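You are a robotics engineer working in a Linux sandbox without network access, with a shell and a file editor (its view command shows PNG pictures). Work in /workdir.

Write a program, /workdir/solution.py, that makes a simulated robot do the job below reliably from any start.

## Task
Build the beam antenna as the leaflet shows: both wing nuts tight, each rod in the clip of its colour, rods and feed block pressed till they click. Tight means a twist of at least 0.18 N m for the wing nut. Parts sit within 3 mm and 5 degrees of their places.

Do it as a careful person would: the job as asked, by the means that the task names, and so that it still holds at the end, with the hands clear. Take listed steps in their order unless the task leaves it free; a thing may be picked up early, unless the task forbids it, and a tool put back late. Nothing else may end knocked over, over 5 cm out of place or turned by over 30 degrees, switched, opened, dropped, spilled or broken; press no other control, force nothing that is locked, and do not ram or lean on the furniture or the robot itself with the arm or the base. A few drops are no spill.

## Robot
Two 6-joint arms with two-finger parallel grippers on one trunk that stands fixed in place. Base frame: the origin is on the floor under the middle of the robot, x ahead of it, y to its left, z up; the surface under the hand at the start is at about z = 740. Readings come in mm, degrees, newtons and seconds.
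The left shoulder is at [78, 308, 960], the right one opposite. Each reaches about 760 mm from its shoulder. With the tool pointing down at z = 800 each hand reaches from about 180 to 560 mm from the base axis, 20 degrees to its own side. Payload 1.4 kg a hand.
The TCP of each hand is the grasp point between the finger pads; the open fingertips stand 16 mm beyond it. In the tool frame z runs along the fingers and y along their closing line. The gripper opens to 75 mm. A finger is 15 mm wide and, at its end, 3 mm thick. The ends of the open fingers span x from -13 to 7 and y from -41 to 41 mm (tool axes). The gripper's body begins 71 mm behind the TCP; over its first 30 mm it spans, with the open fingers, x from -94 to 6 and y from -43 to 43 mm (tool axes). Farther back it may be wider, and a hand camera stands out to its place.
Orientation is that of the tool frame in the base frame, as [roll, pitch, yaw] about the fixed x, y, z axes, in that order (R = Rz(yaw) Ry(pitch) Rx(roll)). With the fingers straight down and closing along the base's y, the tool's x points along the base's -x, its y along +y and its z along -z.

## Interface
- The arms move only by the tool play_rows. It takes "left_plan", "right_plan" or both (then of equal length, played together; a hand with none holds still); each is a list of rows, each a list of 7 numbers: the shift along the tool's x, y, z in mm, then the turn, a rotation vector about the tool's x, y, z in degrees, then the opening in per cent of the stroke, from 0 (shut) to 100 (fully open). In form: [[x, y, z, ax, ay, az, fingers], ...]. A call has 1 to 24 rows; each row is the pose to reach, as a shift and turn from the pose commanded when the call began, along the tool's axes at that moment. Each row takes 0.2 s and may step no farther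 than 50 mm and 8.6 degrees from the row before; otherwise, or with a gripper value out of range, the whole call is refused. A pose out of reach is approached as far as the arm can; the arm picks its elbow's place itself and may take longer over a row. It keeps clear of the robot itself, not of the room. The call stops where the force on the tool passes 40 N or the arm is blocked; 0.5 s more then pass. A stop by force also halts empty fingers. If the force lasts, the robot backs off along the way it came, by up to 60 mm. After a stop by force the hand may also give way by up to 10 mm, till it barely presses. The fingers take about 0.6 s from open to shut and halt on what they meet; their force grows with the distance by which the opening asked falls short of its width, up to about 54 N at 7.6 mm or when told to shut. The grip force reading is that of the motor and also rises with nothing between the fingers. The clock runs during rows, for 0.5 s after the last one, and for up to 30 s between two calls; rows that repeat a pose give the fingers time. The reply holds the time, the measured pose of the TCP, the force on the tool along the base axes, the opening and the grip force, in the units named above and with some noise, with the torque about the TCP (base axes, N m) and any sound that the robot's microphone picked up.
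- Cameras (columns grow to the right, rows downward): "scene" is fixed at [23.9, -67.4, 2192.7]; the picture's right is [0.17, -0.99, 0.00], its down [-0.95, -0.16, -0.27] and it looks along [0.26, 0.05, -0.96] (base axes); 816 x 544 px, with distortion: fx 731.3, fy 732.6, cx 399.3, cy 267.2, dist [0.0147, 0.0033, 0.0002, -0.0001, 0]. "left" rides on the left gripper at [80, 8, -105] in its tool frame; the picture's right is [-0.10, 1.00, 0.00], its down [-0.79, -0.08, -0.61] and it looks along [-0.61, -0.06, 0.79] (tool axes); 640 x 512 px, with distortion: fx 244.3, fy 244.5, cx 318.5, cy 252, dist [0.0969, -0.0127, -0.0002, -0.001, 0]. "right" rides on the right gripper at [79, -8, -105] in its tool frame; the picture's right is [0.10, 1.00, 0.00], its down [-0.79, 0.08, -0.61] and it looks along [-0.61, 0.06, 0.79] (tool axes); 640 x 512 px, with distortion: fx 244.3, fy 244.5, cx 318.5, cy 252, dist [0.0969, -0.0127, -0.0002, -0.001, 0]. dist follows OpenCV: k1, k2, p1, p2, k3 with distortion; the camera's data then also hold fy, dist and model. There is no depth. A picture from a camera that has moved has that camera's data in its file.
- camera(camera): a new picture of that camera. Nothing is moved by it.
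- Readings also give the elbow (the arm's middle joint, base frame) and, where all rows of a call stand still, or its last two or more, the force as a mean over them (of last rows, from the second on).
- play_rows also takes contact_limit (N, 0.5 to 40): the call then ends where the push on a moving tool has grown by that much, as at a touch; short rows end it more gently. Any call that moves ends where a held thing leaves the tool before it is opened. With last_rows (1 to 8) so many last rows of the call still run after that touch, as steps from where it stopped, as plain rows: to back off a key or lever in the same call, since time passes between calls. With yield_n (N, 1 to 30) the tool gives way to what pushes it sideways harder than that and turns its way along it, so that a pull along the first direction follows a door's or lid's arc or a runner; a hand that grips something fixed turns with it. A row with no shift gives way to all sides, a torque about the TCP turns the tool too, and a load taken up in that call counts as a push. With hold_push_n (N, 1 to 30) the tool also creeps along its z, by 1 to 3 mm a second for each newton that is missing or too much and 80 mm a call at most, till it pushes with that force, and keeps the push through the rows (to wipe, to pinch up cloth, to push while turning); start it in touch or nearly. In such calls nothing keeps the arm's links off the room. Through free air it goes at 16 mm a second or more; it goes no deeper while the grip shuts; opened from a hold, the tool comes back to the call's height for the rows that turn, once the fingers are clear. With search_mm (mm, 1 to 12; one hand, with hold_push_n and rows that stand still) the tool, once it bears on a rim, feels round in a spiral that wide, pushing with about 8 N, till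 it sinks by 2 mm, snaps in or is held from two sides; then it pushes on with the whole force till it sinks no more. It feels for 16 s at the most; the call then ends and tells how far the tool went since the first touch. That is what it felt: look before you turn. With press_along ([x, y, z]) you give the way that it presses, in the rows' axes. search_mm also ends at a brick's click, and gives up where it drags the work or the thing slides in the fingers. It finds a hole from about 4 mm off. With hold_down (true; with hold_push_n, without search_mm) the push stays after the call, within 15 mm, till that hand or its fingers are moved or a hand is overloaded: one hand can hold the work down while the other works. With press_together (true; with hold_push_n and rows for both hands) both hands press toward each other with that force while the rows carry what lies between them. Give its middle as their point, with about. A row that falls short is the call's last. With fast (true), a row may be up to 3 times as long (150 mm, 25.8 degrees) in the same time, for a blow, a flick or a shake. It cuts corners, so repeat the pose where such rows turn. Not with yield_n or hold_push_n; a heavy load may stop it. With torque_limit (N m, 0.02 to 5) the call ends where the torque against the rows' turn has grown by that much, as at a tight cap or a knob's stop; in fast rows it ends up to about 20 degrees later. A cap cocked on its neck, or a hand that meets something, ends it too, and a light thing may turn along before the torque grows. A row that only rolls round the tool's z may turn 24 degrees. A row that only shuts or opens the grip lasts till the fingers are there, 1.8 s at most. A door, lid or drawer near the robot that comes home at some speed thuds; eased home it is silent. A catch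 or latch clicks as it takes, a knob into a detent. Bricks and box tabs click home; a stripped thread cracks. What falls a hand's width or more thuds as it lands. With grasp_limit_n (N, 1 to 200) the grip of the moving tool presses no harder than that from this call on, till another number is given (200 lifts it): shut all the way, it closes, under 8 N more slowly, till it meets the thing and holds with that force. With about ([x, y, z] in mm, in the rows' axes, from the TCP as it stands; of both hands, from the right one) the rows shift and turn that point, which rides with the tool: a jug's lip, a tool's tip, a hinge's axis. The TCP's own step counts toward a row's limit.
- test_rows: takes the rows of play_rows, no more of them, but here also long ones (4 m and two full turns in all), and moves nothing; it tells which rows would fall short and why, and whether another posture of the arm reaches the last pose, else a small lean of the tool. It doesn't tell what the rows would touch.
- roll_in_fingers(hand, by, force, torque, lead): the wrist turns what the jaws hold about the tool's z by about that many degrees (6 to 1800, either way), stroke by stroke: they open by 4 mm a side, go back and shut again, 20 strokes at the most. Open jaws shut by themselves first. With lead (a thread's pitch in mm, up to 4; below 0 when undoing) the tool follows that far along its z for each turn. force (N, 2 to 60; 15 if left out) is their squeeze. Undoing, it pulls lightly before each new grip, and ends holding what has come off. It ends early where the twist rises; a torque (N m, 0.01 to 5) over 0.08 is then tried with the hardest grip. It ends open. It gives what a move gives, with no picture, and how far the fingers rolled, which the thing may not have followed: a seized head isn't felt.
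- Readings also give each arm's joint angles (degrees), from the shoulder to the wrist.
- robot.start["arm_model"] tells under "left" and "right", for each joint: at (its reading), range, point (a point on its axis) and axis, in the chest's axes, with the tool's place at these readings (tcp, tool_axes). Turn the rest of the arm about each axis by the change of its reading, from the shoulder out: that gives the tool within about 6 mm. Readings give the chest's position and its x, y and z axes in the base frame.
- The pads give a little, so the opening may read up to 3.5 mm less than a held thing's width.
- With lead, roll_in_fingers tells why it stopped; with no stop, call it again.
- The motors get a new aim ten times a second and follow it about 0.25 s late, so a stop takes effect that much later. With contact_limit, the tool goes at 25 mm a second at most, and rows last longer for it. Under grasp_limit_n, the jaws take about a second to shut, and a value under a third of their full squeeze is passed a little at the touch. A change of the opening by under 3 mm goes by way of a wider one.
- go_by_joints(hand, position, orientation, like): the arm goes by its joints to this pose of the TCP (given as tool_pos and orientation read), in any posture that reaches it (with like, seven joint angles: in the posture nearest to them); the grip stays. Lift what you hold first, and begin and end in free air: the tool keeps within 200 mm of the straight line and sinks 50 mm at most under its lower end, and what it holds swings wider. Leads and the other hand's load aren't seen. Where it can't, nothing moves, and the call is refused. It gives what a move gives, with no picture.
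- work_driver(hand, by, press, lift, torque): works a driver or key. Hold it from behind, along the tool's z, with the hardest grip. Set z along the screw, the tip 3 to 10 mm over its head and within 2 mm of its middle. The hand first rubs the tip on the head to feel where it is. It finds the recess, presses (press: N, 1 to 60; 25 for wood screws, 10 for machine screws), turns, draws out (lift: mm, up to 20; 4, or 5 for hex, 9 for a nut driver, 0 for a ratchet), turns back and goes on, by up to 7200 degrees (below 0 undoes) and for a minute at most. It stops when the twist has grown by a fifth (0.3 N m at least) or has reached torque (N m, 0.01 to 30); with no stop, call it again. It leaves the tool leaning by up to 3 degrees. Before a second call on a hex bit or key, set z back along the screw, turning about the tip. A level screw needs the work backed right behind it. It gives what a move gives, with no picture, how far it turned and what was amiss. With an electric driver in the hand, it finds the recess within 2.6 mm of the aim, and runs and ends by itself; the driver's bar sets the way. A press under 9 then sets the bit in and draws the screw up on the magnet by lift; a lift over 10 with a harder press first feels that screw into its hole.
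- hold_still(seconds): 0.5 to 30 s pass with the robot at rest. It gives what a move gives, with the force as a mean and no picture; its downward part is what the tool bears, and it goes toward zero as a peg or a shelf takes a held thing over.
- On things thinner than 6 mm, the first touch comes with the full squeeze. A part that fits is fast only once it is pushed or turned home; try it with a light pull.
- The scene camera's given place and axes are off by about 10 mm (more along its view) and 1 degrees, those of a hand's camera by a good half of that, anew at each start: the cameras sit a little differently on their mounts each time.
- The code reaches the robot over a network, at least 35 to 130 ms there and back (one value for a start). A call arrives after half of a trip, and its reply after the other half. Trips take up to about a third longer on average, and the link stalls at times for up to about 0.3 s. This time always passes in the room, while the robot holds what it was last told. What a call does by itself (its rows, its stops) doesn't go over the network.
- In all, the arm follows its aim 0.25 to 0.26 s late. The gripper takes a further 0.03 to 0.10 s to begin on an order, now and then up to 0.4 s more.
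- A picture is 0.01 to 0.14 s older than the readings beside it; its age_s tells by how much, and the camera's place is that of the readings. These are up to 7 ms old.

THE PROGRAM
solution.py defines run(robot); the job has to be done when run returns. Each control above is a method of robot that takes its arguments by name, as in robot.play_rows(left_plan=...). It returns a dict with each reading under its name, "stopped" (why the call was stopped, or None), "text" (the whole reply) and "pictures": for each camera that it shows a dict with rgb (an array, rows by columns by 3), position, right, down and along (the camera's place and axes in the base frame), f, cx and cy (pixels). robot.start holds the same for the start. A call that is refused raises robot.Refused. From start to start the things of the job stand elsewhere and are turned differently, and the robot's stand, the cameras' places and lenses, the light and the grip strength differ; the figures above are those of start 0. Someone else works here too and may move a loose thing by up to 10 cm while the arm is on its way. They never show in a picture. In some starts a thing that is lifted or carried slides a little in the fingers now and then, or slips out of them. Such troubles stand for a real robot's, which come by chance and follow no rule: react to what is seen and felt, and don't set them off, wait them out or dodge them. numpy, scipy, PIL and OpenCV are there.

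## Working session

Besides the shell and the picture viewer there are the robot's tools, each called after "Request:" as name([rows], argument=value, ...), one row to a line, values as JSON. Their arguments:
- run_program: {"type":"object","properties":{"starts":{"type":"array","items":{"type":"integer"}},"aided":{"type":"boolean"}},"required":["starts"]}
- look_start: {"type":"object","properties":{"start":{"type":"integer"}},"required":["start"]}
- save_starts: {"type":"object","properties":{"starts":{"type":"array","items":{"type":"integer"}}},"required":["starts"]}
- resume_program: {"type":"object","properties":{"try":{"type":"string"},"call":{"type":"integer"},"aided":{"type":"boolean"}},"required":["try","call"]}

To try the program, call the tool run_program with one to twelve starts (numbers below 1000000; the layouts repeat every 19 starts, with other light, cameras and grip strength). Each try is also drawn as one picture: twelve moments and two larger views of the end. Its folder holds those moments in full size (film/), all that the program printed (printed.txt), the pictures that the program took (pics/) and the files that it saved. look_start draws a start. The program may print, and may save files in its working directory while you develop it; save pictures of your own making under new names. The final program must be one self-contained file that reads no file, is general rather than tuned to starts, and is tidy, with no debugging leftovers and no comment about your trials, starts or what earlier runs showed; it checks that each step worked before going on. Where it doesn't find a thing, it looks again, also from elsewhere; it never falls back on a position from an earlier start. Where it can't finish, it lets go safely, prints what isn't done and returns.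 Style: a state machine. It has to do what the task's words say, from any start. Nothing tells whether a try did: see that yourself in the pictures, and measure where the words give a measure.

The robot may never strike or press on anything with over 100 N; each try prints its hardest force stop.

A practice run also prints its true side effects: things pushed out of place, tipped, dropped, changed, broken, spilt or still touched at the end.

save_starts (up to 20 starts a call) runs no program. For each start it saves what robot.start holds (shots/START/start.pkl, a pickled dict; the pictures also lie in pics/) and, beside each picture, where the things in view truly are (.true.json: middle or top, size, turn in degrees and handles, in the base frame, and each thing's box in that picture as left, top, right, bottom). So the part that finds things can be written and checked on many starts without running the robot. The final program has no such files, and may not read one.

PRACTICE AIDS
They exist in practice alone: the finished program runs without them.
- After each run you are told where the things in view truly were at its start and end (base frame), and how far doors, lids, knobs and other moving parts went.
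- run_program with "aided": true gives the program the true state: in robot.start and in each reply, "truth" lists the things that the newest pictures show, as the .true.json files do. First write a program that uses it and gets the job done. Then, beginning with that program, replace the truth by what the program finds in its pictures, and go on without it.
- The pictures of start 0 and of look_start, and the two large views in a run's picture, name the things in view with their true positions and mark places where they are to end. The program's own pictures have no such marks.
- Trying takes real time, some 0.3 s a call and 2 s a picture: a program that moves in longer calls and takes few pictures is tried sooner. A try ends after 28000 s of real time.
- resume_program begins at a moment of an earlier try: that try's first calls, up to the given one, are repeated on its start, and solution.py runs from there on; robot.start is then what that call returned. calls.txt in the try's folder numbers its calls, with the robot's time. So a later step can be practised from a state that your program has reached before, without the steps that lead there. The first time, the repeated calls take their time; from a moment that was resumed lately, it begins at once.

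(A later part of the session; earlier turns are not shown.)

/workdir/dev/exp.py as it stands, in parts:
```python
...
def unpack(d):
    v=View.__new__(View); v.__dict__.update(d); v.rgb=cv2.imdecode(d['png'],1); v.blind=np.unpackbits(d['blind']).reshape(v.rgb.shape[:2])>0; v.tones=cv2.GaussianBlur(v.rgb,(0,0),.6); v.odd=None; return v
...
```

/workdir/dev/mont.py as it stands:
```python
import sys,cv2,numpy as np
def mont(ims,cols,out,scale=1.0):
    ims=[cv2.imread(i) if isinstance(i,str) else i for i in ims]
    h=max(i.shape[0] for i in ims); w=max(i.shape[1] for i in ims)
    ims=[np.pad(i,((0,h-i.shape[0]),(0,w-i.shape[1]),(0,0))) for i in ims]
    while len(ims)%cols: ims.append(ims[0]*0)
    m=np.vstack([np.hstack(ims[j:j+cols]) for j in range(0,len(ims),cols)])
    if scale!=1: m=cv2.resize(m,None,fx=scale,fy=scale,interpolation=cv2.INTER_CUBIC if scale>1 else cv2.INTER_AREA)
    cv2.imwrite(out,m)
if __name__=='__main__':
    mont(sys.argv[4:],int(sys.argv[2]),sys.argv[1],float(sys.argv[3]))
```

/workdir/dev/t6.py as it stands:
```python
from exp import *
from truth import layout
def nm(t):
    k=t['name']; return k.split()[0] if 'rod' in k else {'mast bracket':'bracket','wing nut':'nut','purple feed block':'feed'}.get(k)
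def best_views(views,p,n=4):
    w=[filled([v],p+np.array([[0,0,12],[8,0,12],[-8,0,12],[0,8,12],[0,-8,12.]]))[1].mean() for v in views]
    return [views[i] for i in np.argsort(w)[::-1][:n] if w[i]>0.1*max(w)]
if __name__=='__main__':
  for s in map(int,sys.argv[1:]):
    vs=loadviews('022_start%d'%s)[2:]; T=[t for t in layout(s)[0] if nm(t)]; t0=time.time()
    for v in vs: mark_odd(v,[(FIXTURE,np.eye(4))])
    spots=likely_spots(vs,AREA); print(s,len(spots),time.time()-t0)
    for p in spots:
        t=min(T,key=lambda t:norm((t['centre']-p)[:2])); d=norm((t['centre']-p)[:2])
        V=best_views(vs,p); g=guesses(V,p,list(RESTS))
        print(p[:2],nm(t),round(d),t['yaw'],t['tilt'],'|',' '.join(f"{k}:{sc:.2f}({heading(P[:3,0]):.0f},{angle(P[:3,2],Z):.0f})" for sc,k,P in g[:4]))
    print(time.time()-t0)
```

```bash
cd /workdir; sed -n 1,370p src/i_job.py
```

```text
# ---------------------------------------------------------------------------- the job

RIMS = {"rod": 8.6, "feed": 7.2, "bracket": STUD_TOP - BOOM_TOP}
FEELING = (0, 0, 0, 0.6, 0.8, 1, 1.2, 1.4, 1.6, 1.8, 2, 2.2)
PITCH, AMPLE_TWIST = 1.05, 0.42


class State(enum.Enum):
    LOCATE = "find the board"
    SURVEY = "look over the bench"
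    SEEK = "look for a missing part"
    CHOOSE = "choose the next move"
    PICK = "take hold of a part"
    LIFT = "lift it"
    CARRY = "carry it"
    PUT_DOWN = "put it down for a better grip"
    INSERT = "set it in its place"
    PRESS = "press it home"
    START_NUT = "start a nut on its stud"
    TIGHTEN = "turn the nut by one stroke"
    INSPECT = "check the finished antenna"
    RECOVER = "get clear after a mishap"
    FINISH = "let go and draw back"
    DONE = "done"


def at_rest(name, pose):
    """A seen pose made exact if the part plainly stands or lies flat, and the doubt about it."""
    kind = kind_of(name)
    core = carry(pose, CORES[kind])
    for down in (-Z, X, -X) if kind in ("rod", "feed") else (-Z,):
        down = pose[:3, :3] @ down
        level = turn(angle(down, -Z) * unit(cross(down, -Z)), core) @ pose
        flat = angle(down, -Z) < 6.5 and (kind != "rod" or abs(angle(pose[:3, 1], Z) - 90) < 3)
        if flat and abs(laid(kind, level)[2, 3] - level[2, 3]) < 1.6:
            return laid(kind, level), spread(1.2, 1.2, 0.2, 0.6, 0.6, 2)
    return pose, spread(1.2, 1.2, 0.8, 2.5, 2.5, 2)


def gap(A, B):
    """How far two poses are apart, a degree counting like a millimetre."""
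    off = difference(A, B)
    return norm(off[:3]) + norm(off[3:])


def aligned(held, grasp, share):
    """A part's pose in the tool frame once the closing fingers have centred it, and turned it by this share."""
    line, point = held[:3, :3] @ grasp[:3, 1], carry(held @ grasp, (0, 0, 12))
    return shift(0, -point[1], 0) @ turn(share * angle(line, Y) * unit(cross(line, Y)), point) @ held


def turning(pose, degrees, axis):
    """The poses of a hand that turns a nut clockwise by each of these angles."""
    return np.array([shift(0, 0, -PITCH * a / 360) @ turn(-a * Z, axis) @ pose for a in degrees])


def stroke_length(arm, tool, axis, opening, obstacles):
    """How far the hand can turn a nut from this pose."""
    angles = np.arange(0, 216, 5)
    tools = turning(tool, angles, axis)
    joints = arm.solve(tools)
    free = (arm.chain.room(joints) > 4) & (arm.room(shift(0, 0, RISE) @ tools) > 1)
    free[1:] &= abs(np.diff(joints, axis=0)).max(1) < 30
    count = np.argmin(np.r_[free, False])
    if count:
        free[:count:2] = obstacles.clearance(tools[:count:2], hand_balls(round(opening))) > 1
    return 5 * (np.argmin(np.r_[free, False]) - 1)


class Builder:
    """The state machine. Each state is a method that does one step, checks it, and names the next state."""

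    def __init__(self, robot):
        self.robot, self.bench = robot, Bench()
        self.arms = [Arm(robot, side, self.bench) for side in ("left", "right")]
        self.grasps = {kind: Grasps(kind, self.arms) for kind in RESTS}
        self.arm, self.name = self.arms[0], None
        self.route = self.plan = self.goal = self.origin = self.grip_doubt = self.threading = None
        self.doubts, self.hints, self.views, self.avoided = {}, {}, [], []
        self.aside, self.taps = np.zeros(6), 0
        self.counts, self.shunned = collections.Counter(), collections.defaultdict(list)
        self.problem, self.inspected = None, False

    def run(self, state=State.LOCATE):
        while state is not State.DONE:
            note("STATE", state, self)
            try:
                state = getattr(self, state.name.lower())()
            except Exception as trouble:
                note("TROUBLE", trouble)
                self.problem = f"{trouble} (step: {state.value})"
                if state in (State.PICK, State.LIFT):
                    self.shunned[self.name].append(self.plan)
                elif self.arm.load and self.goal is not None:
                    self.avoided.append(self.goal)
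                last_resort = State.DONE if state is State.FINISH else State.FINISH
                state = State.RECOVER if self.again("trouble", 30) else last_resort
        if self.todo:
            print(f"Not done: {', '.join(self.todo)}. Last problem: {self.problem}.")
        else:
            print("The antenna is built.")

    # ------------------------------------------------------------------ helpers

    @property
    def todo(self):
        return [name for name in ORDER if name not in self.bench.mounted]

    def again(self, what, most):
        """Counts one more try at something, and tells whether that is still within bounds."""
        self.counts[what] += 1
        return self.counts[what] <= most

    def use(self, arm):
        """Changes over to this arm. Its aim is given anew, since a stop of the other arm resets it too."""
        if arm is not self.arm:
            self.arm.park()
            self.arm, arm.aim_known = arm, False

    def give_up(self, problem):
        self.problem = problem
        return State.FINISH

    def lose(self, name, near):
        """Forgets where a part is, but for the point near which it was last."""
        note("LOST", name, near)
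        self.bench.loose.pop(name, None)
        self.hints[name], self.threading = np.array([*near[:2], MAT]), None
        return State.SEEK

    def scan(self, target, height, swing=0, second=False):
        """Takes a picture of a point with the nearer hand, or with the other one if it can."""
        arms = sorted(self.arms, key=lambda arm: norm(arm.base - target) - 60 * (arm is self.arm), reverse=second)
        for arm in arms:
            near = norm(arm.base - target) < (700 if second else 1000)
            if near and (joints := arm.viewpoint(target, height, swing)) is not None:
                self.use(arm)
                arm.transit(joints, 10)
                self.views = self.views[-17:] + [arm.look()]
                return self.views[-1]
        return None

    def recognise_parts(self, area, least=None, fallen=None):
        """Enters the missing parts that the latest pictures show. Gives the spots that deserve a closer look.

        A part that may have fallen is also looked for on top of the boom.
        """
        missing = [name for name in self.todo if name not in self.bench.loose]
        found, doubtful = find_parts(self.views, missing, self.bench, area)
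        if fallen in missing and not (fallen in found and found[fallen].sure):
            seen = find_fallen(self.views, fallen, self.bench, area, self.bench.boom @ seats(fallen))
            if seen.score > max(0.45, found[fallen].score if fallen in found else 0):
                found[fallen] = seen
        for name, seen in found.items():
            note("seen", name, seen.score, seen.margin, carry(seen.pose, shape_of(name).middle), angle(seen.pose[:3, 2], Z))
            if seen.sure or least and seen.score > least:
                self.bench.loose[name], self.doubts[name] = at_rest(name, seen.pose)
            else:
                self.hints[name] = seen.pose[:3, 3]
        return doubtful

    def follow(self, name, view, play=(0.5, 0.5, 0.1, 0.3, 0.3, 1)):
        """Finds a loose part anew near its known pose. Tells whether it is still there."""
        shape, pose, others = shape_of(name), self.bench.loose[name], self.bench.things(name)
        doubt = self.doubts[name] + spread(*play)
        near, found, remaining = refine(shape, pose, view, doubt, others)
        wide = 4 * doubt + spread(4, 4, 0.3, 1, 1, 6)
        moved, score = search(shape, pose, view, wide, others, 1 if found > 0.7 else 6)
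        note("follow", name, found, score, difference(near, pose), difference(moved, pose))
        if score > found + 0.08:
            near, found, remaining = refine(shape, moved, view, doubt + spread(2, 2, 0, 0, 0, 2), others)
        if found > 0.45:
            self.bench.loose[name], self.doubts[name] = near, remaining
        return found > 0.45

    def exposure(self, tool):
        """How much of the part at hand the camera would see with the tool at this pose."""
        eye, name = (tool @ self.arm.calibration.mount)[:3, 3], self.name
        return exposure(shape_of(name), self.bench.loose[name], eye, self.bench.things(name))

    def lookout(self, tool):
        """The lowest pose over this one from which the camera has a good view of the part at hand."""
        heights = np.array([0, 25, 50, 80])
        poses = np.array([shift(0, 0, height) @ tool for height in heights])
        merits = np.minimum([self.exposure(pose) for pose in poses], 0.8) - heights / 400
        return poses[np.argmax(merits * (self.arm.room(poses) > 0))]

    def watch_load(self, view):
        """Measures how the part sits in the fingers. Gives how far it has slid, or raises Trouble if it is gone."""
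        arm, shape, held = self.arm, shape_of(self.name), self.arm.load[1]
        view = arm.close_up(view)
        kept, found, _ = refine(shape, held, view, self.grip_doubt)
        slid, score = search(shape, held, view, spread(4, 0.4, 4, 0.7, 8, 0.7), starts=2 if found > 0.7 else 8)
        if score < 0.5:
            swung = search(shape, held, view, spread(9, 1, 9, 4, 30, 4), starts=40)
            slid, score = max((slid, score), swung, key=lambda result: result[1])
        note("load", found, score, arm.opening, difference(kept, held), difference(slid, held))
        if arm.opening < 0.7 or max(found, score) < 0.3 and arm.opening < max(1.5, self.plan.width - 4):
            arm.load = None
            raise Trouble(f"the {self.name} slipped out of the fingers")
        if score > max(found + 0.07 + 0.01 * gap(slid @ shift(shape.middle), held @ shift(shape.middle)), 0.45):
            kept, _, self.grip_doubt = refine(shape, slid, view, spread(2, 0.3, 2, 0.5, 4, 0.5))
        arm.load = self.name, kept
        return gap(kept @ shift(shape.middle), held @ shift(shape.middle))

    def over_seat(self, height, aside):
        """The tool's pose that puts the held part at this height over its seat, and this far aside."""
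        return shift(0, 0, height) @ nudge(self.bench.boom @ self.goal, aside) @ inverse(self.arm.load[1])

    def miss(self):
        """How far a new picture shows the held part to be from its seat."""
        self.arm.look(learn=False)
        return difference(self.arm.pose @ self.arm.load[1], self.bench.boom @ self.goal)

    def lower(self, rim, depth):
        """Lowers the held part toward its seat. Gives how far off it ends, or None if it needs carrying anew.

        Each time the aim allows for how far the part has missed so far; later aims also feel round the place.
        """
        arm, self.taps = self.arm, self.taps + 1
        if self.taps > 12:
            self.avoided += [self.goal] * 4
            self.shunned[self.name].append(self.plan)
            return None
        feel = np.array([np.cos(2.4 * self.taps), np.sin(2.4 * self.taps), 0, 0, 0, 0]) * FEELING[self.taps - 1]
        if self.taps == 1 and self.watch_load(arm.look()) > 6:
            return None
        arm.slide(self.over_seat(rim + 8, self.aside + feel), 0.2, rest=2)
        if self.watch_load(arm.look()) > 6:
            return None
        arm.slide(self.over_seat(depth, self.aside + feel), 0.07, via=[self.over_seat(rim + 3, self.aside + feel)])
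        off = self.miss()
        note("tap", self.taps, self.aside[[0, 1, 5]], feel[:2], off, arm.force, arm.clicked)
        self.aside = np.clip(self.aside - 0.55 * (off - feel) * [1, 1, 0, 0, 0, 1], -4, 4)
        return off

    def offset(self, name, seat, view):
        """How far a picture shows a part to be from a pose in the boom's frame. None if it is not there."""
        shape, pose = shape_of(name), self.bench.boom @ seat
        others = [(shape_of(key), self.bench.boom @ place) for key, place in self.bench.mounted.items() if key != name]
        seen, found = search(shape, pose, view, spread(0.7, 0.7, 3, 2, 2, 2), [(BOOM, self.bench.boom), *others], 4)
        note("offset", name, found, difference(seen, pose))
        return difference(seen, pose) if found > 0.45 else None

    # ------------------------------------------------------------------ states

    def locate(self):
        start, views = self.robot.start, []
        for camera, picture in start["pictures"].items():
            views.append(View(picture))
            if camera != "scene":
                hide_hand(views[-1], read_pose(start, camera), start[camera + "_grip_width"], 14)
        stand = find_stand(views)
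        for arm in self.arms:
            arm.calibration = Calibration(arm.chain, stand, arm.mount)
            arm.study_fingers([start["pictures"][arm.side]], arm.opening)
            arm.look(start["pictures"][arm.side])
        for arm in sorted(self.arms, key=lambda arm: -arm.sign * start[arm.side + "_tool_pos"][1]):
            arm.jump(arm.parking)
        return State.SURVEY

    def survey(self):
        """Looks over the whole bench with both hands, which also teaches each where it truly is."""
        middle, swing = np.mean([arm.base[1] for arm in self.arms]), (0, 40, -40)[self.counts["survey"] % 3]
        if not self.again("survey", 5):
            return self.give_up("a part could not be found")
        self.views = []
        for arm in self.arms:
            self.use(arm)
            rows = [y for y in (400, 240, 80, -80, -240, -400) if (y - middle) * arm.sign > 0][::arm.sign]
            for x, opening, row in ((-150, 45, rows), (70, 10, rows[::-1])):
                pictures = []
                for y in row:
                    if (joints := arm.viewpoint(np.array([x, y, MAT]), 885, swing)) is not None:
                        arm.transit(joints, opening)
                        pictures.append(arm.picture())
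                        if y == row[-1] and self.counts["survey"] == 1:
                            arm.study_fingers(pictures, arm.opening)
                        self.views.append(arm.look(pictures[-1]))
        if not all(arm.calibration.sights for arm in self.arms):
            self.problem = "the work board could not be found"
            return State.SURVEY
        doubtful = self.recognise_parts(AREA, fallen=self.name)
        for name in self.todo:
            if name not in self.bench.loose and name not in self.hints and doubtful:
                self.hints[name] = doubtful.pop(0)
        return State.SEEK

    def seek(self):
        """Looks closely where a missing part may be, then round that place, then everywhere."""
        missing = [name for name in self.todo if name not in self.bench.loose]
        hinted = [name for name in missing if name in self.hints]
        if not hinted:
            needed = missing and (missing[0] == self.todo[0] or self.counts["survey"] < 2)
            return State.SURVEY if needed else State.CHOOSE
        name, near = hinted[0], self.hints[hinted[0]]
        if not self.again(("seek", name), 12):
            return self.give_up(f"the {name} could not be found")
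        area = np.clip([near[:2] - 150, near[:2] + 150], *AREA)
        round_about = [(-70, 70, 0, False), (70, 70, -30, False), (70, -70, 0, False), (-70, -70, 30, False)]
        for height, least, fallen, looks in (
                (865, None, None, [(0, 0, 0, False), (0, 0, 55, False)]),
                (865, None, name, round_about),
                (835, 0.5, name, [(0, 0, -55, False), (0, 0, 20, False), (0, 0, 0, True)])):
            for x, y, swing, second in looks:
                target = (near if x else self.hints[name]) + [x, y, 0]
                above = max(0, target[2] - MAT - 15)
                self.scan(np.array([*np.clip(target[:2], *AREA), MAT + above]), height + above, swing, second)
            self.recognise_parts(area, least, fallen if self.name else None)
            if name in self.bench.loose:
                break
        self.hints = {key: spot for key, spot in self.hints.items() if key != name and key not in self.bench.loose}
        return State.SEEK

    def choose(self):
        """Plans the next pick: the next part, or one that would get out of reach or is in the way."""
        bench, todo = self.bench, self.todo
        self.views = []
        if not todo:
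            return State.FINISH if self.inspected else State.INSPECT
        if todo[0] not in bench.loose:
            return State.SEEK
        for k, name in enumerate(todo[1:], 1):
            if name in bench.loose and self.endangered(name, todo[0]) and self.counts["early", name] < 2:
                if self.take_on(Route(self.grasps[kind_of(name)], bench, name, todo[:k])):
                    return State.PICK
        if self.take_on(Route(self.grasps[kind_of(todo[0])], bench, todo[0])):
            return State.PICK
        ends = bench.loose[todo[0]], bench.boom @ seats(todo[0])[0]
        for name in sorted(bench.loose, key=lambda name: norm((bench.loose[name] - ends[0])[:3, 3]))[1:]:
            pose = bench.loose.pop(name)
            helps = Route(self.grasps[kind_of(todo[0])], bench, todo[0]).pick().cost < np.inf
            bench.loose[name] = pose
            if helps and self.take_on(Route(self.grasps[kind_of(name)], bench, name, todo[:todo.index(name)], pose)):
                return State.PICK
        if self.again(("stuck", todo[0]), 2):
            return self.lose(todo[0], ends[0][:3, 3])
        return self.give_up(f"the {todo[0]} lies where no hand can get at it")

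    def endangered(self, name, first):
        """Whether a part is hard to get at, or will be once another one is on the boom."""
        bench, grasps, pose = self.bench, self.grasps[kind_of(name)], self.bench.loose[name]
        if bench.mounted and norm((pose - bench.boom @ seats(first)[0])[:2, 3]) > 280:
            return False
        later = bench.obstacles(name, upcoming(bench, [first]))
        cost = np.inf if covered(name, pose, later, SKY) else grasps.gripping(pose, later).min()
        return cost > 2 or cost > 0.8 and cost > grasps.gripping(pose, bench.obstacles(name)).min() + 0.8

    def take_on(self, route):
        self.route, self.name, self.plan = route, route.name, route.pick(self.shunned[route.name])
        note("plan", self.name, self.plan.cost, self.plan.arm and self.plan.arm.side, self.plan.width, self.plan.opening, route.early, self.plan.arm and tilts(self.bench.loose[self.name] @ self.plan.before))
        return self.plan.cost < np.inf

    def pick(self):
        arm, plan, name, bench = self.plan.arm, self.plan, self.name, self.bench
        if not self.again(("pick", name), 20):
            return self.give_up(f"the {name} could not be brought to its place")
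        self.use(arm)
        planned = bench.loose[name]
        ready = planned @ plan.before @ shift(0, 0, -BACK_OFF)
        lookout = self.lookout(ready)
        arm.approach(lookout, plan.opening)
        if not self.follow(name, arm.look()):
            self.shunned[name].append(plan)
            return self.lose(name, planned[:3, 3])
        self.origin, goal = bench.loose[name], bench.loose[name] @ plan.before
        off = difference(goal, planned @ plan.before)
        expected, strain = arm.strain(np.array([planned @ plan.before, goal]))
```

```bash
cd /workdir; sed -n 371,720p src/i_job.py
```

```text
        if norm(off[:3]) > 4 or norm(off[3:]) > 8 or strain > expected + 0.4 and self.again(("replan", name), 4):
            return State.CHOOSE
        if gap(lookout, ready) > 1:
            arm.slide(ready, rest=2)
            arm.look()
        arm.slide(goal @ shift(0, 0, -19), 0.3, rest=0)
        arm.settle(goal @ shift(0, 0, -19), 1.5, 2, height=3)
        arm.slide(goal, 0.2, rest=0)
        off = arm.settle(goal, 1.0, 5, (0, 0, 12), 1.2)
        note("at grasp", off, arm.force)
        if norm(off[:3]) < 4:
            arm.grip(0, 4)
            if self.measure_grip(arm.look(learn=False)):
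                del bench.loose[name]
                return State.LIFT
        self.shunned[name].append(plan)
        arm.let_go(plan.opening)
        self.draw_back()
        return State.CHOOSE if self.follow(name, arm.look(), (2, 2, 0.5, 3, 3, 6)) else self.lose(name, planned[:3, 3])

    def draw_back(self):
        """Takes the open hand off a loose part, to where its camera sees that part."""
        self.arm.back_off()
        if gap(lookout := self.lookout(self.arm.pose), self.arm.pose) > 1:
            self.arm.slide(lookout, rest=2)

    def measure_grip(self, view):
        """Finds how the part sits in the fingers that have just closed on it. Tells whether they hold it."""
        arm, plan, shape = self.arm, self.plan, shape_of(self.name)
        skew = angle(plan.before[:3, 1], plan.after[:3, 1])
        hide_hand(view, view.tool, arm.opening, 1)
        doubt = self.doubts[self.name] + spread(0.3, 0.5, 0.3, 1.5, 1, 1.5, axes=view.tool)
        doubt += spread(1, 0.5, 1, 4, 5, 4, axes=view.tool) * (skew / 15) ** 2
        starts = [view.tool @ aligned(inverse(view.tool) @ self.origin, plan.after, share)
                  for share in ((1, 0.7, 0.35, 0) if skew > 4 else (1,))]
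        others = self.bench.things(self.name)
        fits = [refine(shape, start, view, doubt, others) for start in starts]
        pose, found, remaining = max(fits, key=lambda result: result[1])
        wide = spread(3, 1, 3, 5, 10, 5, axes=view.tool)
        moved, score = search(shape, pose, view, wide, others, 1 if found > 0.65 else 12)
        note("grip", arm.opening, found, score, difference(pose, self.origin), difference(moved, pose))
        if score > found + 0.1:
            pose, found, remaining = refine(shape, moved, view, 4 * doubt, others)
        if self.exposure(view.tool) < 0.5:
            pose, remaining = starts[0], 4 * doubt
        elif found < 0.4:
            return False
        if not max(1, plan.width - 4) < arm.opening < plan.width + 1.5 + skew / 2:
            return False
        axes = np.kron(np.eye(2), view.tool[:3, :3])
        arm.load, self.grip_doubt = (self.name, inverse(view.tool) @ pose), axes.T @ remaining @ axes
        return True

    def lift(self):
        """Lifts the part, unless it only needs pressing home, or has clicked in and would take the boom along."""
        arm, name, boom = self.arm, self.name, self.bench.boom
        self.goal, self.avoided, self.counts["carry"] = None, [], 0
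        seat = min(seats(name), key=lambda seat: gap(boom @ seat, self.origin))
        if kind_of(name) != "nut" and gap(boom @ seat, self.origin) < 18 and self.again(("repress", name), 2):
            self.goal, self.taps, self.aside, arm.clicked = seat, 0, np.zeros(6), False
            return State.PRESS
        if self.counts["click", name] and self.origin[2, 3] > BOOM_TOP - 5:
            return self.give_up(f"the {name} has clicked in, but does not sit right")
        arm.lift_out()
        return State.CARRY

    def carry(self):
        arm, name = self.arm, self.name
        self.watch_load(arm.look())
        held = arm.load[1]
        if self.again("carry", 10):
            impatience = 0.4 + 0.6 * self.counts["put down", name]
            cost, goal, mounting = self.route.destination(arm, held, self.origin, impatience, self.avoided)
        else:
            cost, goal, mounting = self.route.anywhere(arm, held, self.origin, self.avoided)
        if cost == np.inf:
            self.shunned[name].append(self.plan)
            goal, mounting = self.origin, False
        self.goal, self.taps = inverse(self.bench.boom) @ goal if mounting else goal, 0
        self.aside = np.r_[0.8 * unit((goal[:3, 3] - arm.base)[:2]), 0, 0, 0, 0]
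        arm.hover(goal @ inverse(held), RISE + 4)
        return State.PUT_DOWN if not mounting else State.START_NUT if kind_of(name) == "nut" else State.INSERT

    def put_down(self):
        arm, name = self.arm, self.name
        if self.watch_load(arm.look()) > 6:
            return State.CARRY
        held = arm.load[1]
        tool = self.goal @ inverse(held)
        arm.slide(shift(0, 0, 6) @ tool, 0.25, rest=0)
        arm.slide(shift(0, 0, -1.5) @ tool, 0.1)
        note("put", difference(arm.pose, tool), arm.force)
        pose = arm.pose @ held
        arm.let_go(min(STROKE, max(arm.opening, 3) + SPARE_OPENING))
        self.counts["early" if self.route.early else "put down", name] += 1
        self.bench.loose[name], self.doubts[name] = settled(kind_of(name), pose), spread(2, 2, 0.2, 0.6, 0.6, 3)
        self.draw_back()
        return State.CHOOSE if self.follow(name, arm.look()) else self.lose(name, pose[:3, 3])

    def insert(self):
        arm, name, kind = self.arm, self.name, kind_of(self.name)
        if not self.again(("insert", name), 50):
            return self.give_up(f"the {name} would not go into its place")
        rim, arm.clicked = RIMS[kind], False
        if (off := self.lower(rim, 0.5)) is None:
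            return State.CARRY
        if off[2] > rim - 2.2 and norm(off[:2]) < 1.5 and kind != "bracket":
            arm.press(arm.pose, 6, arm.load[1][:3, 3])
            off = self.miss()
            note("pushed", off, arm.force, arm.clicked)
        return State.PRESS if arm.clicked or off[2] < (3 if kind == "bracket" else rim - 2.2) else State.INSERT

    def press(self):
        arm, name, kind = self.arm, self.name, kind_of(self.name)
        point, off = arm.load[1][:3, 3], difference(arm.pose @ arm.load[1], self.bench.boom @ self.goal)
        tool = self.over_seat(0, off.clip(-1, 1) * [1, 1, 0, 0, 0, 0])
        for force in (3,) if kind == "bracket" else (5, 9, 13, 17, 22):
            clicked = arm.clicked
            arm.press(tool, force, point)
            note("press", force, difference(arm.pose @ shift(point), tool @ shift(point)), arm.force, arm.clicked)
            if clicked or arm.clicked and force > 8:
                break
        arm.press(tool, 0, point)
        if kind != "bracket" and not arm.clicked:
            off = self.offset(name, self.goal, arm.look(learn=False))
            if off is not None and off[2] > 3.5:
                return State.INSERT
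        arm.let_go(arm.opening + SPARE_OPENING)
        self.bench.mount(name, self.goal)
        self.counts["click", name] += arm.clicked
        arm.back_off()
        off = self.offset(name, self.goal, arm.look())
        if off is not None and abs(off[2]) < 2 and (arm.clicked or kind == "bracket" or abs(off[2]) < 0.8):
            return State.CHOOSE
        if off is None and arm.clicked:
            return State.CHOOSE
        return self.unseat(name, self.goal, off)

    def unseat(self, name, seat, off):
        """Notes that a part is this far off its seat, or, with None, that it is gone from there."""
        self.bench.mount(name, None)
        if off is None:
            return self.lose(name, seat[:3, 3])
        self.bench.loose[name], self.doubts[name] = nudge(self.bench.boom @ seat, off), spread(1, 1, 1, 2, 2, 2)
        return State.CHOOSE

    def start_nut(self):
        arm, name = self.arm, self.name
        if not self.again(("insert", name), 50):
            return self.give_up(f"the {name} would not start on its stud")
        if (off := self.lower(0, -3.5)) is None:
            return State.CARRY
        if norm(off[:2]) > 1.3 + FEELING[self.taps - 1] / 2 + 0.3 * self.counts["false start", name]:
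            return State.START_NUT
        seat = self.bench.boom @ self.goal
        tool, axis = seat @ inverse(arm.load[1]), seat[:3, 3]
        run = max(30, stroke_length(arm, tool, axis, arm.opening + SPARE_OPENING, self.route.now))
        first = min(40, run // 2)
        self.twist(shift(0, 0, -3) @ tool, axis, first)
        tool = turning(tool, [first], axis)[0]
        note("started", run, difference(arm.pose, tool), arm.force, arm.torque)
        if not self.holds_fast(tool):
            self.counts["false start", name] += 1
            arm.slide(shift(0, 0, RISE) @ tool, 0.2, rest=2)
            return State.CARRY
        self.twist(shift(0, 0, -1) @ tool, axis, run - first)
        self.bench.loose[name], self.threading = turning(seat, [run], axis)[0], name
        arm.let_go(arm.opening + SPARE_OPENING)
        return State.TIGHTEN

    def holds_fast(self, tool):
        """Tries with a light pull, up and to both sides, whether the held nut has caught the thread."""
        arm, places = self.arm, []
        arm.slide(shift(0, 0, 4) @ tool, 0.1, rest=0)
        for side in (7, -7):
            arm.slide(shift(side, 0, 4) @ tool, 0.15)
            places.append((arm.pose @ arm.load[1])[0, 3])
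            note("tug", difference(arm.pose, tool), arm.force)
        if places[0] - places[1] > 8:
            return False
        arm.slide(shift(0, 0, -1) @ tool, 0.1, via=[shift(0, 0, 4) @ tool])
        return True

    def twist(self, tool, axis, run):
        """Turns the held nut clockwise. Tells whether the twist rose before the end of the stroke."""
        path = self.arm.solve(turning(tool, np.r_[2, np.linspace(6, run - 3, run // 8 + 1), run], axis))
        try:
            self.arm.play(path + self.arm.lead(path), torque_limit=0.25)
        except Trouble:
            return True
        return False

    def wring(self, axis):
        """Turns the held nut on in small steps. Tells whether the twist became ample."""
        arm = self.arm
        for tool in turning(arm.pose, range(6, 55, 6), axis):
            joints = arm.solve(tool)
            if arm.chain.room(joints)[0] < -1:
                break
            arm.play([joints[0] + arm.lead(joints)[0]] * 3)
            twist = arm.torque[2] + cross(arm.pose[:3, 3] - axis, arm.force)[2] / 1000
            note("wring", twist, difference(arm.pose, tool), arm.force)
            if twist > AMPLE_TWIST:
                return True
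        return False

    def best_stroke(self, nut):
        """The arm, grasp, and length of the next stroke."""
        grasps, obstacles, best = self.grasps["nut"], self.bench.obstacles(self.name), (0, None, None, 0)
        costs = grasps.reach(nut[None])[:, 0]
        costs += grasps.crowding(nut, np.isfinite(costs).any(0) & (abs(grasps.angles) <= 50), obstacles, (RISE,))
        for a, k in np.argwhere(costs < 3.5):
            arm = self.arms[a]
            run = stroke_length(arm, nut @ grasps.poses[k], nut[:3, 3], grasps.widths[k] + SPARE_OPENING, obstacles)
            ease = (1 if arm is self.arm else 0.7) * (1 - tilts(grasps.poses[k]) / 200)
            score = run * ease / (1 + 0.15 * costs[a, k])
            best = max(best, (score, arm, k, run), key=lambda option: option[0])
        return best[1:]

    def tighten(self):
        name, bench, grasps = self.name, self.bench, self.grasps["nut"]
        if not self.again(("stroke", name), 70):
            return self.give_up(f"the {name} would not get tight")
        arm, k, run = self.best_stroke(bench.loose[name])
        if arm is None:
            return self.give_up(f"no hand can turn the {name}")
        if norm((self.arm.pose - bench.loose[name])[:3, 3]) < 35:
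            self.arm.rise(RISE - 4, 0.5)
        self.use(arm)
        grasp, opening = grasps.poses[k], grasps.widths[k] + SPARE_OPENING
        expected = bench.loose[name]
        arm.hover(expected @ grasp, RISE - 4, opening)
        if not self.follow_nut(arm.look()):
            if not self.find_nut():
                return self.lose(name, expected[:3, 3])
            if gap(bench.loose[name], expected) > 12:
                return State.TIGHTEN
            self.use(arm)
            arm.hover(bench.loose[name] @ grasp, RISE - 4, opening)
            arm.look()
        nut = bench.loose[name]
        tool, axis = nut @ grasp, nut[:3, 3]
        if angle(nut[:3, 0], expected[:3, 0]) > 3.5:
            planned, run = run, stroke_length(arm, tool, axis, opening, bench.obstacles(name))
            if run < max(10, planned / 2):
                return State.TIGHTEN
        arm.slide(tool, 0.3, rest=0)
        arm.settle(tool, 1.3, 2, (0, 0, 12))
        note("stroke", arm.side, run, grasps.angles[k], difference(tool, arm.pose))
        arm.grip(0)
        tight = False
        if abs(arm.opening + 1 - grasps.widths[k]) < 3.5:
            before = arm.pose
            tight = self.twist(shift(0, 0, -0.7) @ tool, axis, run) and self.wring(axis)
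            turned = (heading(before[:3, 1]) - heading(arm.pose[:3, 1]) + 30) % 360 - 30
            note("turned", turned, tight, arm.reply["stopped"], arm.force, arm.torque)
            bench.loose[name] = turning(nut, [turned], axis)[0]
        arm.let_go(opening)
        if not tight:
            return State.TIGHTEN
        arm.rise()
        if not self.follow_nut(arm.look()) and not self.find_nut():
            return self.lose(name, axis)
        seat = inverse(bench.boom) @ bench.loose[name]
        if seat[2, 3] > NUT_SEAT + 2.2:
            self.problem = f"the {name} jams above its seat"
            return State.TIGHTEN if self.again(("jam", name), 2) else State.FINISH
        bench.mount(name, seat)
        self.threading = None
        return State.CHOOSE

    def follow_nut(self, view):
        """Finds how high the nut sits on its stud and how it is turned. Tells whether it is there."""
        name, bench = self.name, self.bench
        nut = bench.loose[name]
        nut = shift(*carry(bench.boom, seats(name)[0][:3, 3])[:2], nut[2, 3]) @ turn(heading(nut[:3, 0]) * Z)
        shape, others = SHAPES["nut"], bench.things(name)
        seen, found = search(shape, nut, view, spread(0.4, 0.4, 0.4, 0.3, 0.3, 6), others)
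        note("nut", found, seen[2, 3], difference(seen, nut))
        if found < 0.55:
            other, score = search(shape, nut, view, spread(0.4, 0.4, 1.5, 0.3, 0.3, 50), others, 16)
            note("nut?", score, other[2, 3], difference(other, nut))
            seen, found = (other, score) if score > found + 0.06 else (seen, found)
        if found > 0.44:
            bench.loose[name] = shift(*nut[:2, 3], seen[2, 3]) @ turn(heading(seen[:3, 0]) * Z)
        return found > 0.44

    def find_nut(self):
        """Looks for the nut on its stud from several sides."""
        for swing in (0, 50, -50):
            if (view := self.scan(self.bench.loose[self.name][:3, 3], 860, swing)) and self.follow_nut(view):
                return True
        return False

    def inspect(self):
        """Looks at every part once more, from other sides if need be. One that is off its seat is taken up again."""
        bench, view = self.bench, None
        for name, seat in sorted(bench.mounted.items(), key=lambda item: item[1][1, 3]):
            offsets = []
            for swing in (None, 0, 50, -50):
                view = view if swing is None else self.scan(seat[:3, 3], 880, swing)
                near = view and norm((view.tool - seat)[:2, 3]) < 130
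                if near and (off := self.offset(name, seat, view)) is not None:
                    offsets.append(off)
                    if norm(off[:3]) < 2 and norm(off[3:]) < 4.5:
                        break
            else:
                off = np.median(offsets, axis=0) if offsets else None
                if off is None or kind_of(name) in ("rod", "feed") and off[2] > 1.5:
                    self.problem = f"the {name} is not in its place"
                    return self.unseat(name, seat, off)
        self.inspected = True
        return State.FINISH

    def recover(self):
        arm, name = self.arm, self.name
        if arm.load and arm.opening < self.plan.width - 4:
            arm.load = None
        if arm.load:
            arm.lift_out()
            return State.CARRY
        near = arm.pose[:3, 3]
        if arm.pose[2, 3] < 850:
            arm.grip(min(STROKE, max(arm.asked, arm.opening + SPARE_OPENING * (arm.asked < 1))))
            arm.back_off()
        if self.threading:
            return State.TIGHTEN
        if name in self.todo and name not in self.bench.loose and name not in self.hints:
            return self.lose(name, near)
        return State.CHOOSE if self.counts["survey"] else State.SURVEY

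    def finish(self):
        if self.arm.load and self.again("put back", 1):
            arm, tool = self.arm, self.origin @ inverse(self.arm.load[1])
            if gap(arm.pose, tool) > 3:
                arm.approach(shift(0, 0, 8) @ tool)
                arm.slide(tool, 0.1)
            arm.let_go(arm.opening + SPARE_OPENING)
            arm.back_off()
        for arm in self.arms:
            arm.park()
        return State.DONE


def run(robot):
    Builder(robot).run()
```

```bash
cd /workdir; ls shots/17 shots/17/pics; ls runs | tail -40; cat dev/exp.py; cat dev/t18.py; cat dev/t51.py; cat dev/load.py
```

```text
shots/17:
pics
start.pkl

shots/17/pics:
000_left.json
000_left.png
000_left.true.json
000_right.json
000_right.png
000_right.true.json
000_scene.json
000_scene.png
000_scene.true.json
027_start8
028_start13
029_start48
029_start49
029_start50
029_start51
029_start52
029_start53
029_start54
029_start55
029_start56
029_start57
030_start58
030_start59
030_start60
030_start61
030_start62
030_start63
030_start64
030_start65
030_start66
030_start67
031_start38
031_start39
031_start40
031_start41
031_start42
031_start43
032_start68
032_start69
032_start70
032_start71
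032_start72
032_start73
032_start74
032_start75
032_start76
032_start77
033_start70
034_start70
"""harness for experiments"""
from load import *
import traceback
class Rec:
    """records the calls"""
    def __init__(s,robot): s.r=robot; s.start=robot.start; s.Refused=robot.Refused; s.n=0; s.f=open('log.txt','w'); s.calls=[]; s.truth=robot.start.get('truth'); s.t=0
    def __getattr__(s,name):
        def call(**k):
            r=getattr(s.r,name)(**k); s.n+=1; s.t=r.get('t',s.t)
            if r.get('truth'): s.truth=r['truth']
            s.calls.append((name,k,{a:b for a,b in r.items() if a!='pictures'})); return r
        return call
    def log(s,*a): print(f'[{s.n} {s.t}]',*a,file=s.f,flush=True)
    def save(s): pickle.dump(s.calls,open('calls.pkl','wb'))
def down(p,yaw=0,tilt=0,side=0): return shift(p)@turn(yaw*Z)@turn(-tilt*Y)@turn(side*X)@np.diag([-1.,1,-1,1])
def pack(v):
    return dict(png=cv2.imencode('.png',v.rgb)[1],lens=v.lens,dist=v.dist,pose=v.pose,blind=np.packbits(v.blind),**{k:getattr(v,k) for k in('found','tool','surprise','note','doubt') if hasattr(v,k)})
def unpack(d):
    v=View.__new__(View); v.__dict__.update(d); v.rgb=cv2.imdecode(d['png'],1); v.blind=np.unpackbits(d['blind']).reshape(v.rgb.shape[:2])>0; v.tones=cv2.GaussianBlur(v.rgb,(0,0),.6); v.odd=None; return v
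def loadviews(run):
    out=[]
    with open(f'/workdir/runs/{run}/views.pkl','rb') as f:
        while True:
            try: out.append(unpack(pickle.load(f)))
            except EOFError: return out
def keep(v,note=None):
    v.note=note
    with open('views.pkl','ab') as f: pickle.dump(pack(v),f)
    return v
def wrapper(f):
    def run(robot):
        R=Rec(robot)
        try: f(R)
        except Exception: R.log(traceback.format_exc()); print(traceback.format_exc()[-600:])
        R.save(); print('cpu',round(time.process_time()),'t',R.t)
    return run
def checkpoint(R,name,arms,**more):
    rob={h:a.robot for h,a in arms.items()}
    for a in arms.values(): a.robot=None; a.reply={k:v for k,v in a.reply.items() if k!='pictures'}
    pickle.dump((R.n,arms,more),open(f'/workdir/dev/cp_{name}.pkl','wb')); print('checkpoint',name,R.n)
    for h,a in arms.items(): a.robot=rob[h]
def restore(R,name):
    n,arms,more=pickle.load(open(f'/workdir/dev/cp_{name}.pkl','rb')); R.n=n
    for a in arms.values(): a.robot=R
    return arms,more
def things(R):
    """bench poses (upright parts) from the truth"""
    T={}
    for t in R.start['truth']: T.setdefault(t['name'],[]).append(t)
    b=np.array(T['antenna boom'][0]['centre'])*[1,1,0]; out={}
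    for k,L in T.items():
        n=k.split()[0] if 'rod' in k else {'mast bracket':'bracket','wing nut':'nut','purple feed block':'feed'}.get(k)
        for i,t in enumerate(L):
            if n: out[n+(str(i) if n=='nut' else '')]=shift(np.array(t['centre'])-b)@turn(t['yaw']*Z)@shift(0,0,-t['size'][2]/2)
    return out,b
def tell(R,name,b):
    return [((np.array(t['centre'])-b).tolist(),t['yaw'],t['tilt']) for t in R.truth if name in t['name']]
def said(r): return {k:v for k,v in r.items() if not k.startswith(('left_','right_','chest','truth','text','pictures','left joints','right joints'))}
def grasp(c,closing,tilt,depth):
    """tool pose in the part frame"""
    y=np.array(closing,float); T=frame(cross(y,-Z),-Z,c)
    return T@turn(tilt*Y*-1)@shift(0,0,depth-16)
def lifted(a,goal,lift=12,pace=.8,**k):
    q=a.solve(goal)[0]; s=np.linspace(0,1,30)[1:,None]
    a.travel(a.joints+(q-a.joints)*(s*s*(3-2*s))+np.sin(np.pi*s)*[0,-lift,lift/3,0,0,0],pace,**k)
def pick(R,a,shape,P,G,width,others=()):
    lifted(a,P@G@shift(0,0,-45),opening=width+18,rest=2)
    v=keep(a.look(),'pre'); P2,f,_=fit(shape,P,[v],[4,4,.5,1,1,5],(10,6,3,2)); R.log('seen',round(f,2),difference(P2,P)); P=P2
    a.slide(P@G,.35); off=a.settle(P@G,1.,3,height=1.2); R.log('at',off)
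    a.grip(0,4); R.log('grip',a.opening,a.reply[a.side+'_finger_force'],a.force)
    H=inverse(a.pose)@P; H=shift(0,-carry(H,G[:3,3]+G[:3,2]*16)[1],0)@H
    a.slide(shift(0,0,45)@a.pose,.4,rest=2)
    return inhand(R,a,shape,H)[0]
def inhand(R,a,shape,H,note='held',scene=FIXTURE):
    v=a.look(scene,held=(shape,H)); blind=v.blind; hide_hand(v,v.tool,a.opening,1)
    pose=v.pose; v.pose=a.calibration.mount
    H2,f,I=fit(shape,H,[v],[2,.5,1.5,1,4,1.5],(6,4,2,2)); v.pose=pose; R.log('in hand',round(f,2),difference(H2@shift(shape.middle),H@shift(shape.middle)),'fixture',round(v.found,2),v.surprise)
    keep(v,(note,H2)); return H2,v
def boomfit(R,v,B,others,shape=BOOM):
    B2,f,I=fit(shape,B,[v],[1,1.5,.3,.1,.3,.2],(4,2,2),others,pivot=v.tool[:3,3]); R.log('boom',round(f,2),carry(B2,v.tool[:3,3])-v.tool[:3,3]); return B2
import re
from t14 import *
def sim(bench,arms,G,n,coming=(),away=None):
    out=''
    for hop in range(4):
        r=Route(G[kind_of(n)],bench,n,coming,away); p=r.pick()
        if not np.isfinite(p.cost): return out+'!pick',False
        fetch=p.before is not p.after and not np.allclose(p.before,p.after) or p.width<7
        out+=f"{p.cost:.1f}{p.arm.side[0]}{'F' if fetch else ''}{p.width:.0f}/{tilts(bench.loose[n]@p.before):.0f}e{p.arm.solve(bench.loose[n]@p.before)[0,2]:.0f}"
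        p.arm.opening=p.width-1; d=r.destination(p.arm,inverse(p.after),bench.loose[n],.4+hop*.7)[1:]
        if d[0] is None: return out+'!dest',False
        if d[1]: return out+f">{tilts(d[0]@p.after):.0f}e{p.arm.solve(d[0]@p.after)[0,2]:.0f}",True
        P=d[0]; k=kind_of(n); best=settled(k,P)
        bench.loose[n]=best; out+=f"@{P[0,3]:.0f},{P[1,3]:.0f}{'s' if best[2,2]<.5 else ''} "
        if coming or away is not None: return out,True
    return out+'!loop',False
if __name__=='__main__':
  for s in map(int,sys.argv[1:]):
    bench,arms=setup(s); t0=time.time(); G={k:Grasps(k,arms) for k in RESTS}; out=[]
    for i,n in enumerate(ORDER):
        for j,o in enumerate(ORDER[i+1:],i+1):
            P=bench.loose[o]
            if i and norm((P-bench.boom@seats(n)[0])[:2,3])>280: continue
            g=G[kind_of(o)]; now=g.gripping(P,bench.obstacles(o)).min(); ob=bench.obstacles(o,upcoming(bench,[n])); then=g.gripping(P,ob).min()+(np.inf if covered(o,P,ob,SKY) else 0)
            if then>2 or then>now+.8: out.append(f"[{o}:{now:.1f}>{then:.1f} {sim(bench,arms,G,o,ORDER[i:j])[0]}]")
        o,ok=sim(bench,arms,G,n)
        if not ok or '@' in o or float(o[:3])>1.5 or min(map(int,re.findall(r'e(\d+)',o)))<50: out.append(f"{n}:{o}")
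        bench.mount(n,seats(n)[0]@shift(0,0,-6.2*('nut' in n)))
    print(s,round(time.time()-t0),*out,flush=True)
from exp import *
runs=[f'026_start{s}' for s in range(38,48)]+[f'029_start{s}' for s in range(48,58)]+[f'030_start{s}' for s in range(58,68)]
S={}
for run in runs:
    V=[]
    with open(f'/workdir/runs/{run}/views.pkl','rb') as f:
        while len(V)<16:
            d=pickle.load(f)
            if d['note']['name']: break
            V.append(d)
    S[run]=V
pickle.dump(S,open('/workdir/dev/surveys.pkl','wb'))
ims=[]
for run,V in S.items():
    V=[unpack(d) for d in V]
    g=np.stack(np.meshgrid(np.arange(330,-330,-1.),np.arange(250,140,-1.)),-1)[...,::-1]; P=np.dstack([g,np.full(g.shape[:2],740.)])
    best=np.full(g.shape[:2],1e9); im=np.zeros((*g.shape[:2],3),np.uint8)
    for v in V:
        if v.found<.55: continue
        px=v.pixels(P.reshape(-1,3)); ok=v.shows(px).reshape(best.shape); d=np.linalg.norm(P-v.pose[:3,3],axis=2)
        m=ok&(d<best); c=v.sample(v.rgb,px.reshape(*best.shape,2)); im[m]=c[m]; best[m]=d[m]
    im=np.ascontiguousarray(im[...,::-1]); 
    for y in (250,-250): cv2.line(im,(330-y,60),(330-y,110),(0,0,255),1)
    for y in (0,200,-200): cv2.line(im,(330-y-10,72),(330-y+10,72),(0,0,255),1)
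    s=int(run.split('start')[1]); cv2.putText(im,f'{s} L{s%19}',(4,16),0,.6,(0,0,255),2); ims.append(im)
cv2.imwrite('/workdir/v/s.png',np.hstack([np.vstack(ims[i:i+10]) for i in range(0,30,10)]))
import os
os.environ.setdefault('OPENBLAS_NUM_THREADS','1')
import glob as _g, pickle, json, time, sys
LOG=[None]
def note(*a):
    if LOG[0]: LOG[0](*[round(float(x),2) if isinstance(x,(float,np.floating)) else x for x in a])
for _f in sorted(_g.glob(os.environ.get('SRC','/workdir/src')+'/*.py')): exec(compile(open(_f).read(),_f,'exec'))
np.set_printoptions(precision=2,suppress=True,linewidth=170)
from mont import mont
def draw(view,items,scale=2,crop=None,others=(),gain=1.0):
    im=cv2.cvtColor(view.rgb,cv2.COLOR_RGB2BGR)
    if gain!=1: im=(255*(im/255.)**(1/gain)).astype(np.uint8)
    x0,y0,x1,y1=crop or (0,0,im.shape[1],im.shape[0])
    im=cv2.warpAffine(im,np.array([[scale,0,-x0*scale+(scale-1)/2],[0,scale,-y0*scale+(scale-1)/2]],float),(int((x1-x0)*scale),int((y1-y0)*scale)),flags=cv2.INTER_CUBIC)
    for k,(s,T) in enumerate(items):
        i=view.visible(s,T,[o for o in list(items)+list(others) if o[1] is not T])
        P=carry(T,s.outline(carry(inverse(T),view.pose[:3,3]))[0][i])
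        for u,v in (view.pixels(P)-[x0,y0]+.5)*scale-.5:
            cv2.circle(im,(int(u*8),int(v*8)),7,[(255,0,255),(0,255,0),(0,255,255),(0,0,255),(255,255,0)][k%5],-1,cv2.LINE_AA,3)
    return im
def around(view,p,r=50):
    u,v=view.pixels(np.array([p],float))[0]; return (int(u)-r,int(v)-r,int(u)+r,int(v)+r)
def logviews(run):
    log=pickle.load(open(f'/workdir/runs/{run}/log.pkl','rb')); out=[]; last=None
    for n,r in log:
        if n=='pic':
            for c,p in r['pictures'].items():
                v=View(p); v.hand=c; v.reading=last; v.given=v.pose.copy(); out.append(v)
        elif 'left_tool_pos' in r: last=r
    return out
```

```bash
cd /workdir; python - <<'E'
import json,glob,numpy as np
for s in range(19):
    out={}
    for f in glob.glob(f'shots/{s}/pics/*.true.json'):
        d=json.load(open(f))
        L=d if isinstance(d,list) else d.get('things',d)
        for t in L: out[t['name']]=t
    b=np.array(out['antenna boom']['centre'])
    for k,t in out.items():
        if 'leaf' in k or 'stand' in k or 'sheet' in k: print(s,k,(np.array(t['centre'])-b*[1,1,0]).round(),t.get('size'),t.get('yaw'),t.get('tilt'))
    if s==0: print(list(out))
E
cat dev/t14.py
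```

```text
['mast bracket', 'black antenna rod', 'white antenna rod', 'brown antenna rod', 'red antenna rod', 'orange antenna rod', 'yellow antenna rod', 'green antenna rod', 'blue antenna rod', 'purple feed block', 'wing nut', 'teal t-shirt', 'laundry basket', 'antenna boom', 'beam antenna work board']
from t6 import *
class Fake:
    def __init__(s,k): s.start=pickle.load(open(f'/workdir/shots/{k}/start.pkl','rb'))
def setup(s):
    T,b=layout(s); bench=Bench(); R=Fake(s); arms=[Arm(R,h,bench) for h in('left','right')]
    for a in arms: a.calibration=Calibration(a.chain,shift(-b),a.mount)
    f=f'/workdir/dev/found{s}.pkl'
    if os.path.exists(f'/workdir/runs/022_start{s}') and not os.path.exists(f):
        vs=loadviews('022_start%d'%s)[2:]
        for v in vs: v.odd=None
        pickle.dump({n:r.pose for n,r in find_parts(vs,ORDER,Bench())[0].items() if r.score>.55},open(f,'wb'))
    F=pickle.load(open(f,'rb')) if os.path.exists(f) else {}
    k=0
    for t in T:
        n=nm(t)
        if not n: continue
        P=shift(t['centre'])@turn(t['yaw']*Z)@shift(-shape_of(n).middle)
        if t['tilt']>3:
            c=[Q for m,Q in F.items() if m.split()[0]==n and norm(carry(Q,shape_of(n).middle)-t['centre'])<4 and abs(angle(Q[:3,2],Z)-t['tilt'])<9]
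            P=c[0] if c else laid(kind_of(n),P@turn(t['tilt']*Y,shape_of(n).middle))
        if n=='nut': k+=1; n=f'nut {k}'
        bench.loose[n]=P
    return bench,arms
if __name__=='__main__':
  for s in map(int,sys.argv[1:]):
    bench,arms=setup(s); t0=time.time(); G={k:Grasps(k,arms) for k in RESTS}; out=[]
    for n in ORDER:
        r=Route(G[kind_of(n)],bench,n); c,a,g=r.first_grasp(bench.loose[n]); gr=G[kind_of(n)]
        why=''
        if not np.isfinite(c): why='!'+('R' if not np.isfinite(gr.reach(bench.loose[n][None])).any() else 'G' if not np.isfinite(r.gripping(bench.loose[n],r.now)).any() else 'M' if not np.isfinite(r.finish).any() else 'P')
        out.append(f"{n[:3]}:{c:.1f}{a.side[0]}{g//72}/{gr.angles[g]}{why}"+('' if r.places is None else f"[{r.checked.sum()}]"))
        bench.mount(n,seats(n)[0]@shift(0,0,-6.2*('nut' in n)))
    print(s,round(time.time()-t0),*out,flush=True)Traceback (most recent call last):
  File "<stdin>", line 8, in <module>
KeyError: 'antenna boom'
```

View /workdir/shots/17/pics/000_scene.png

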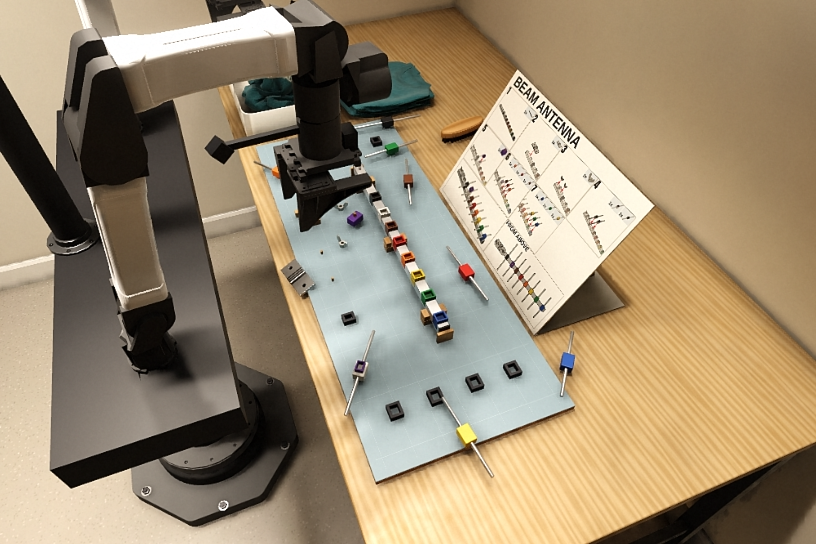

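```bash
cd /workdir/dev; cat > t56.py <<'E'
from exp import *
S=pickle.load(open('/workdir/dev/surveys.pkl','rb'))
run=sys.argv[1]
V=[unpack(d) for d in S[run]]
ims=[cv2.resize(cv2.cvtColor(v.rgb,cv2.COLOR_RGB2BGR),None,fx=.62,fy=.62,interpolation=cv2.INTER_AREA) for v in V]
print([round(v.found,2) for v in V])
while len(ims)%4: ims.append(ims[0]*0)
cv2.imwrite('/workdir/v/s.png',np.vstack([np.hstack(ims[i:i+4]) for i in range(0,len(ims),4)]))
E
python t56.py 029_start55; time python t55.py
```

```text
[np.float64(0.73), np.float64(0.67), np.float64(0.76), np.float64(0.76), np.float64(0.76), np.float64(0.83), np.float64(0.74), np.float64(0.75), np.float64(0.7), np.float64(0.75), np.float64(0.7), np.float64(0.75), np.float64(0.72), np.float64(0.83), np.float64(0.78), np.float64(0.76)]
026_start38 0 [197.4  31.    1.1 418.6 186.9  27.5] 40.0
026_start40 2 [192.8 -11.1  -2.2 416.6 300.1  28.2] 39.6
026_start42 4 [200.5   8.1  -4.2 420.8 164.3  26.6] 54.5
026_start44 6 [193.3  26.   -3.5 417.  227.2  28. ] 27.9
026_start46 8 [201.9  41.3  -7.3 416.4 188.8  25.7] 36.4
029_start48 10 [203.6  31.8  -5.7 417.7 175.8  27.6] 35.1
029_start50 12 [180.6   3.1   0.4 408.4 284.7  30.4] 23.5
029_start52 14 [196.2 -14.2  -5.8 417.8 297.9  27.5] 50.4
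029_start54 16 [186.1 -18.4  -1.2 419.2 322.7  22.2] 24.9
029_start56 18 [193.7  26.6  -7.3 419.6 242.7  23.9] 32.8
030_start58 1 [195.9 -65.8  -6.6 419.5 184.8  25.2] 48.4
030_start60 3 [196.9  50.7  -4.1 419.  252.7  27.9] 36.4
030_start62 5 [191.9 -10.6   5.4 419.6 194.2  26.6] 44.8
030_start64 7 [177.2 -26.3   1.1 420.6 219.8  24.5] 36.0
030_start66 9 [197.7   7.2   2.  417.7 247.7  27.8] 43.4
real	0m8.028s
user	0m7.757s
sys	0m0.208s
```

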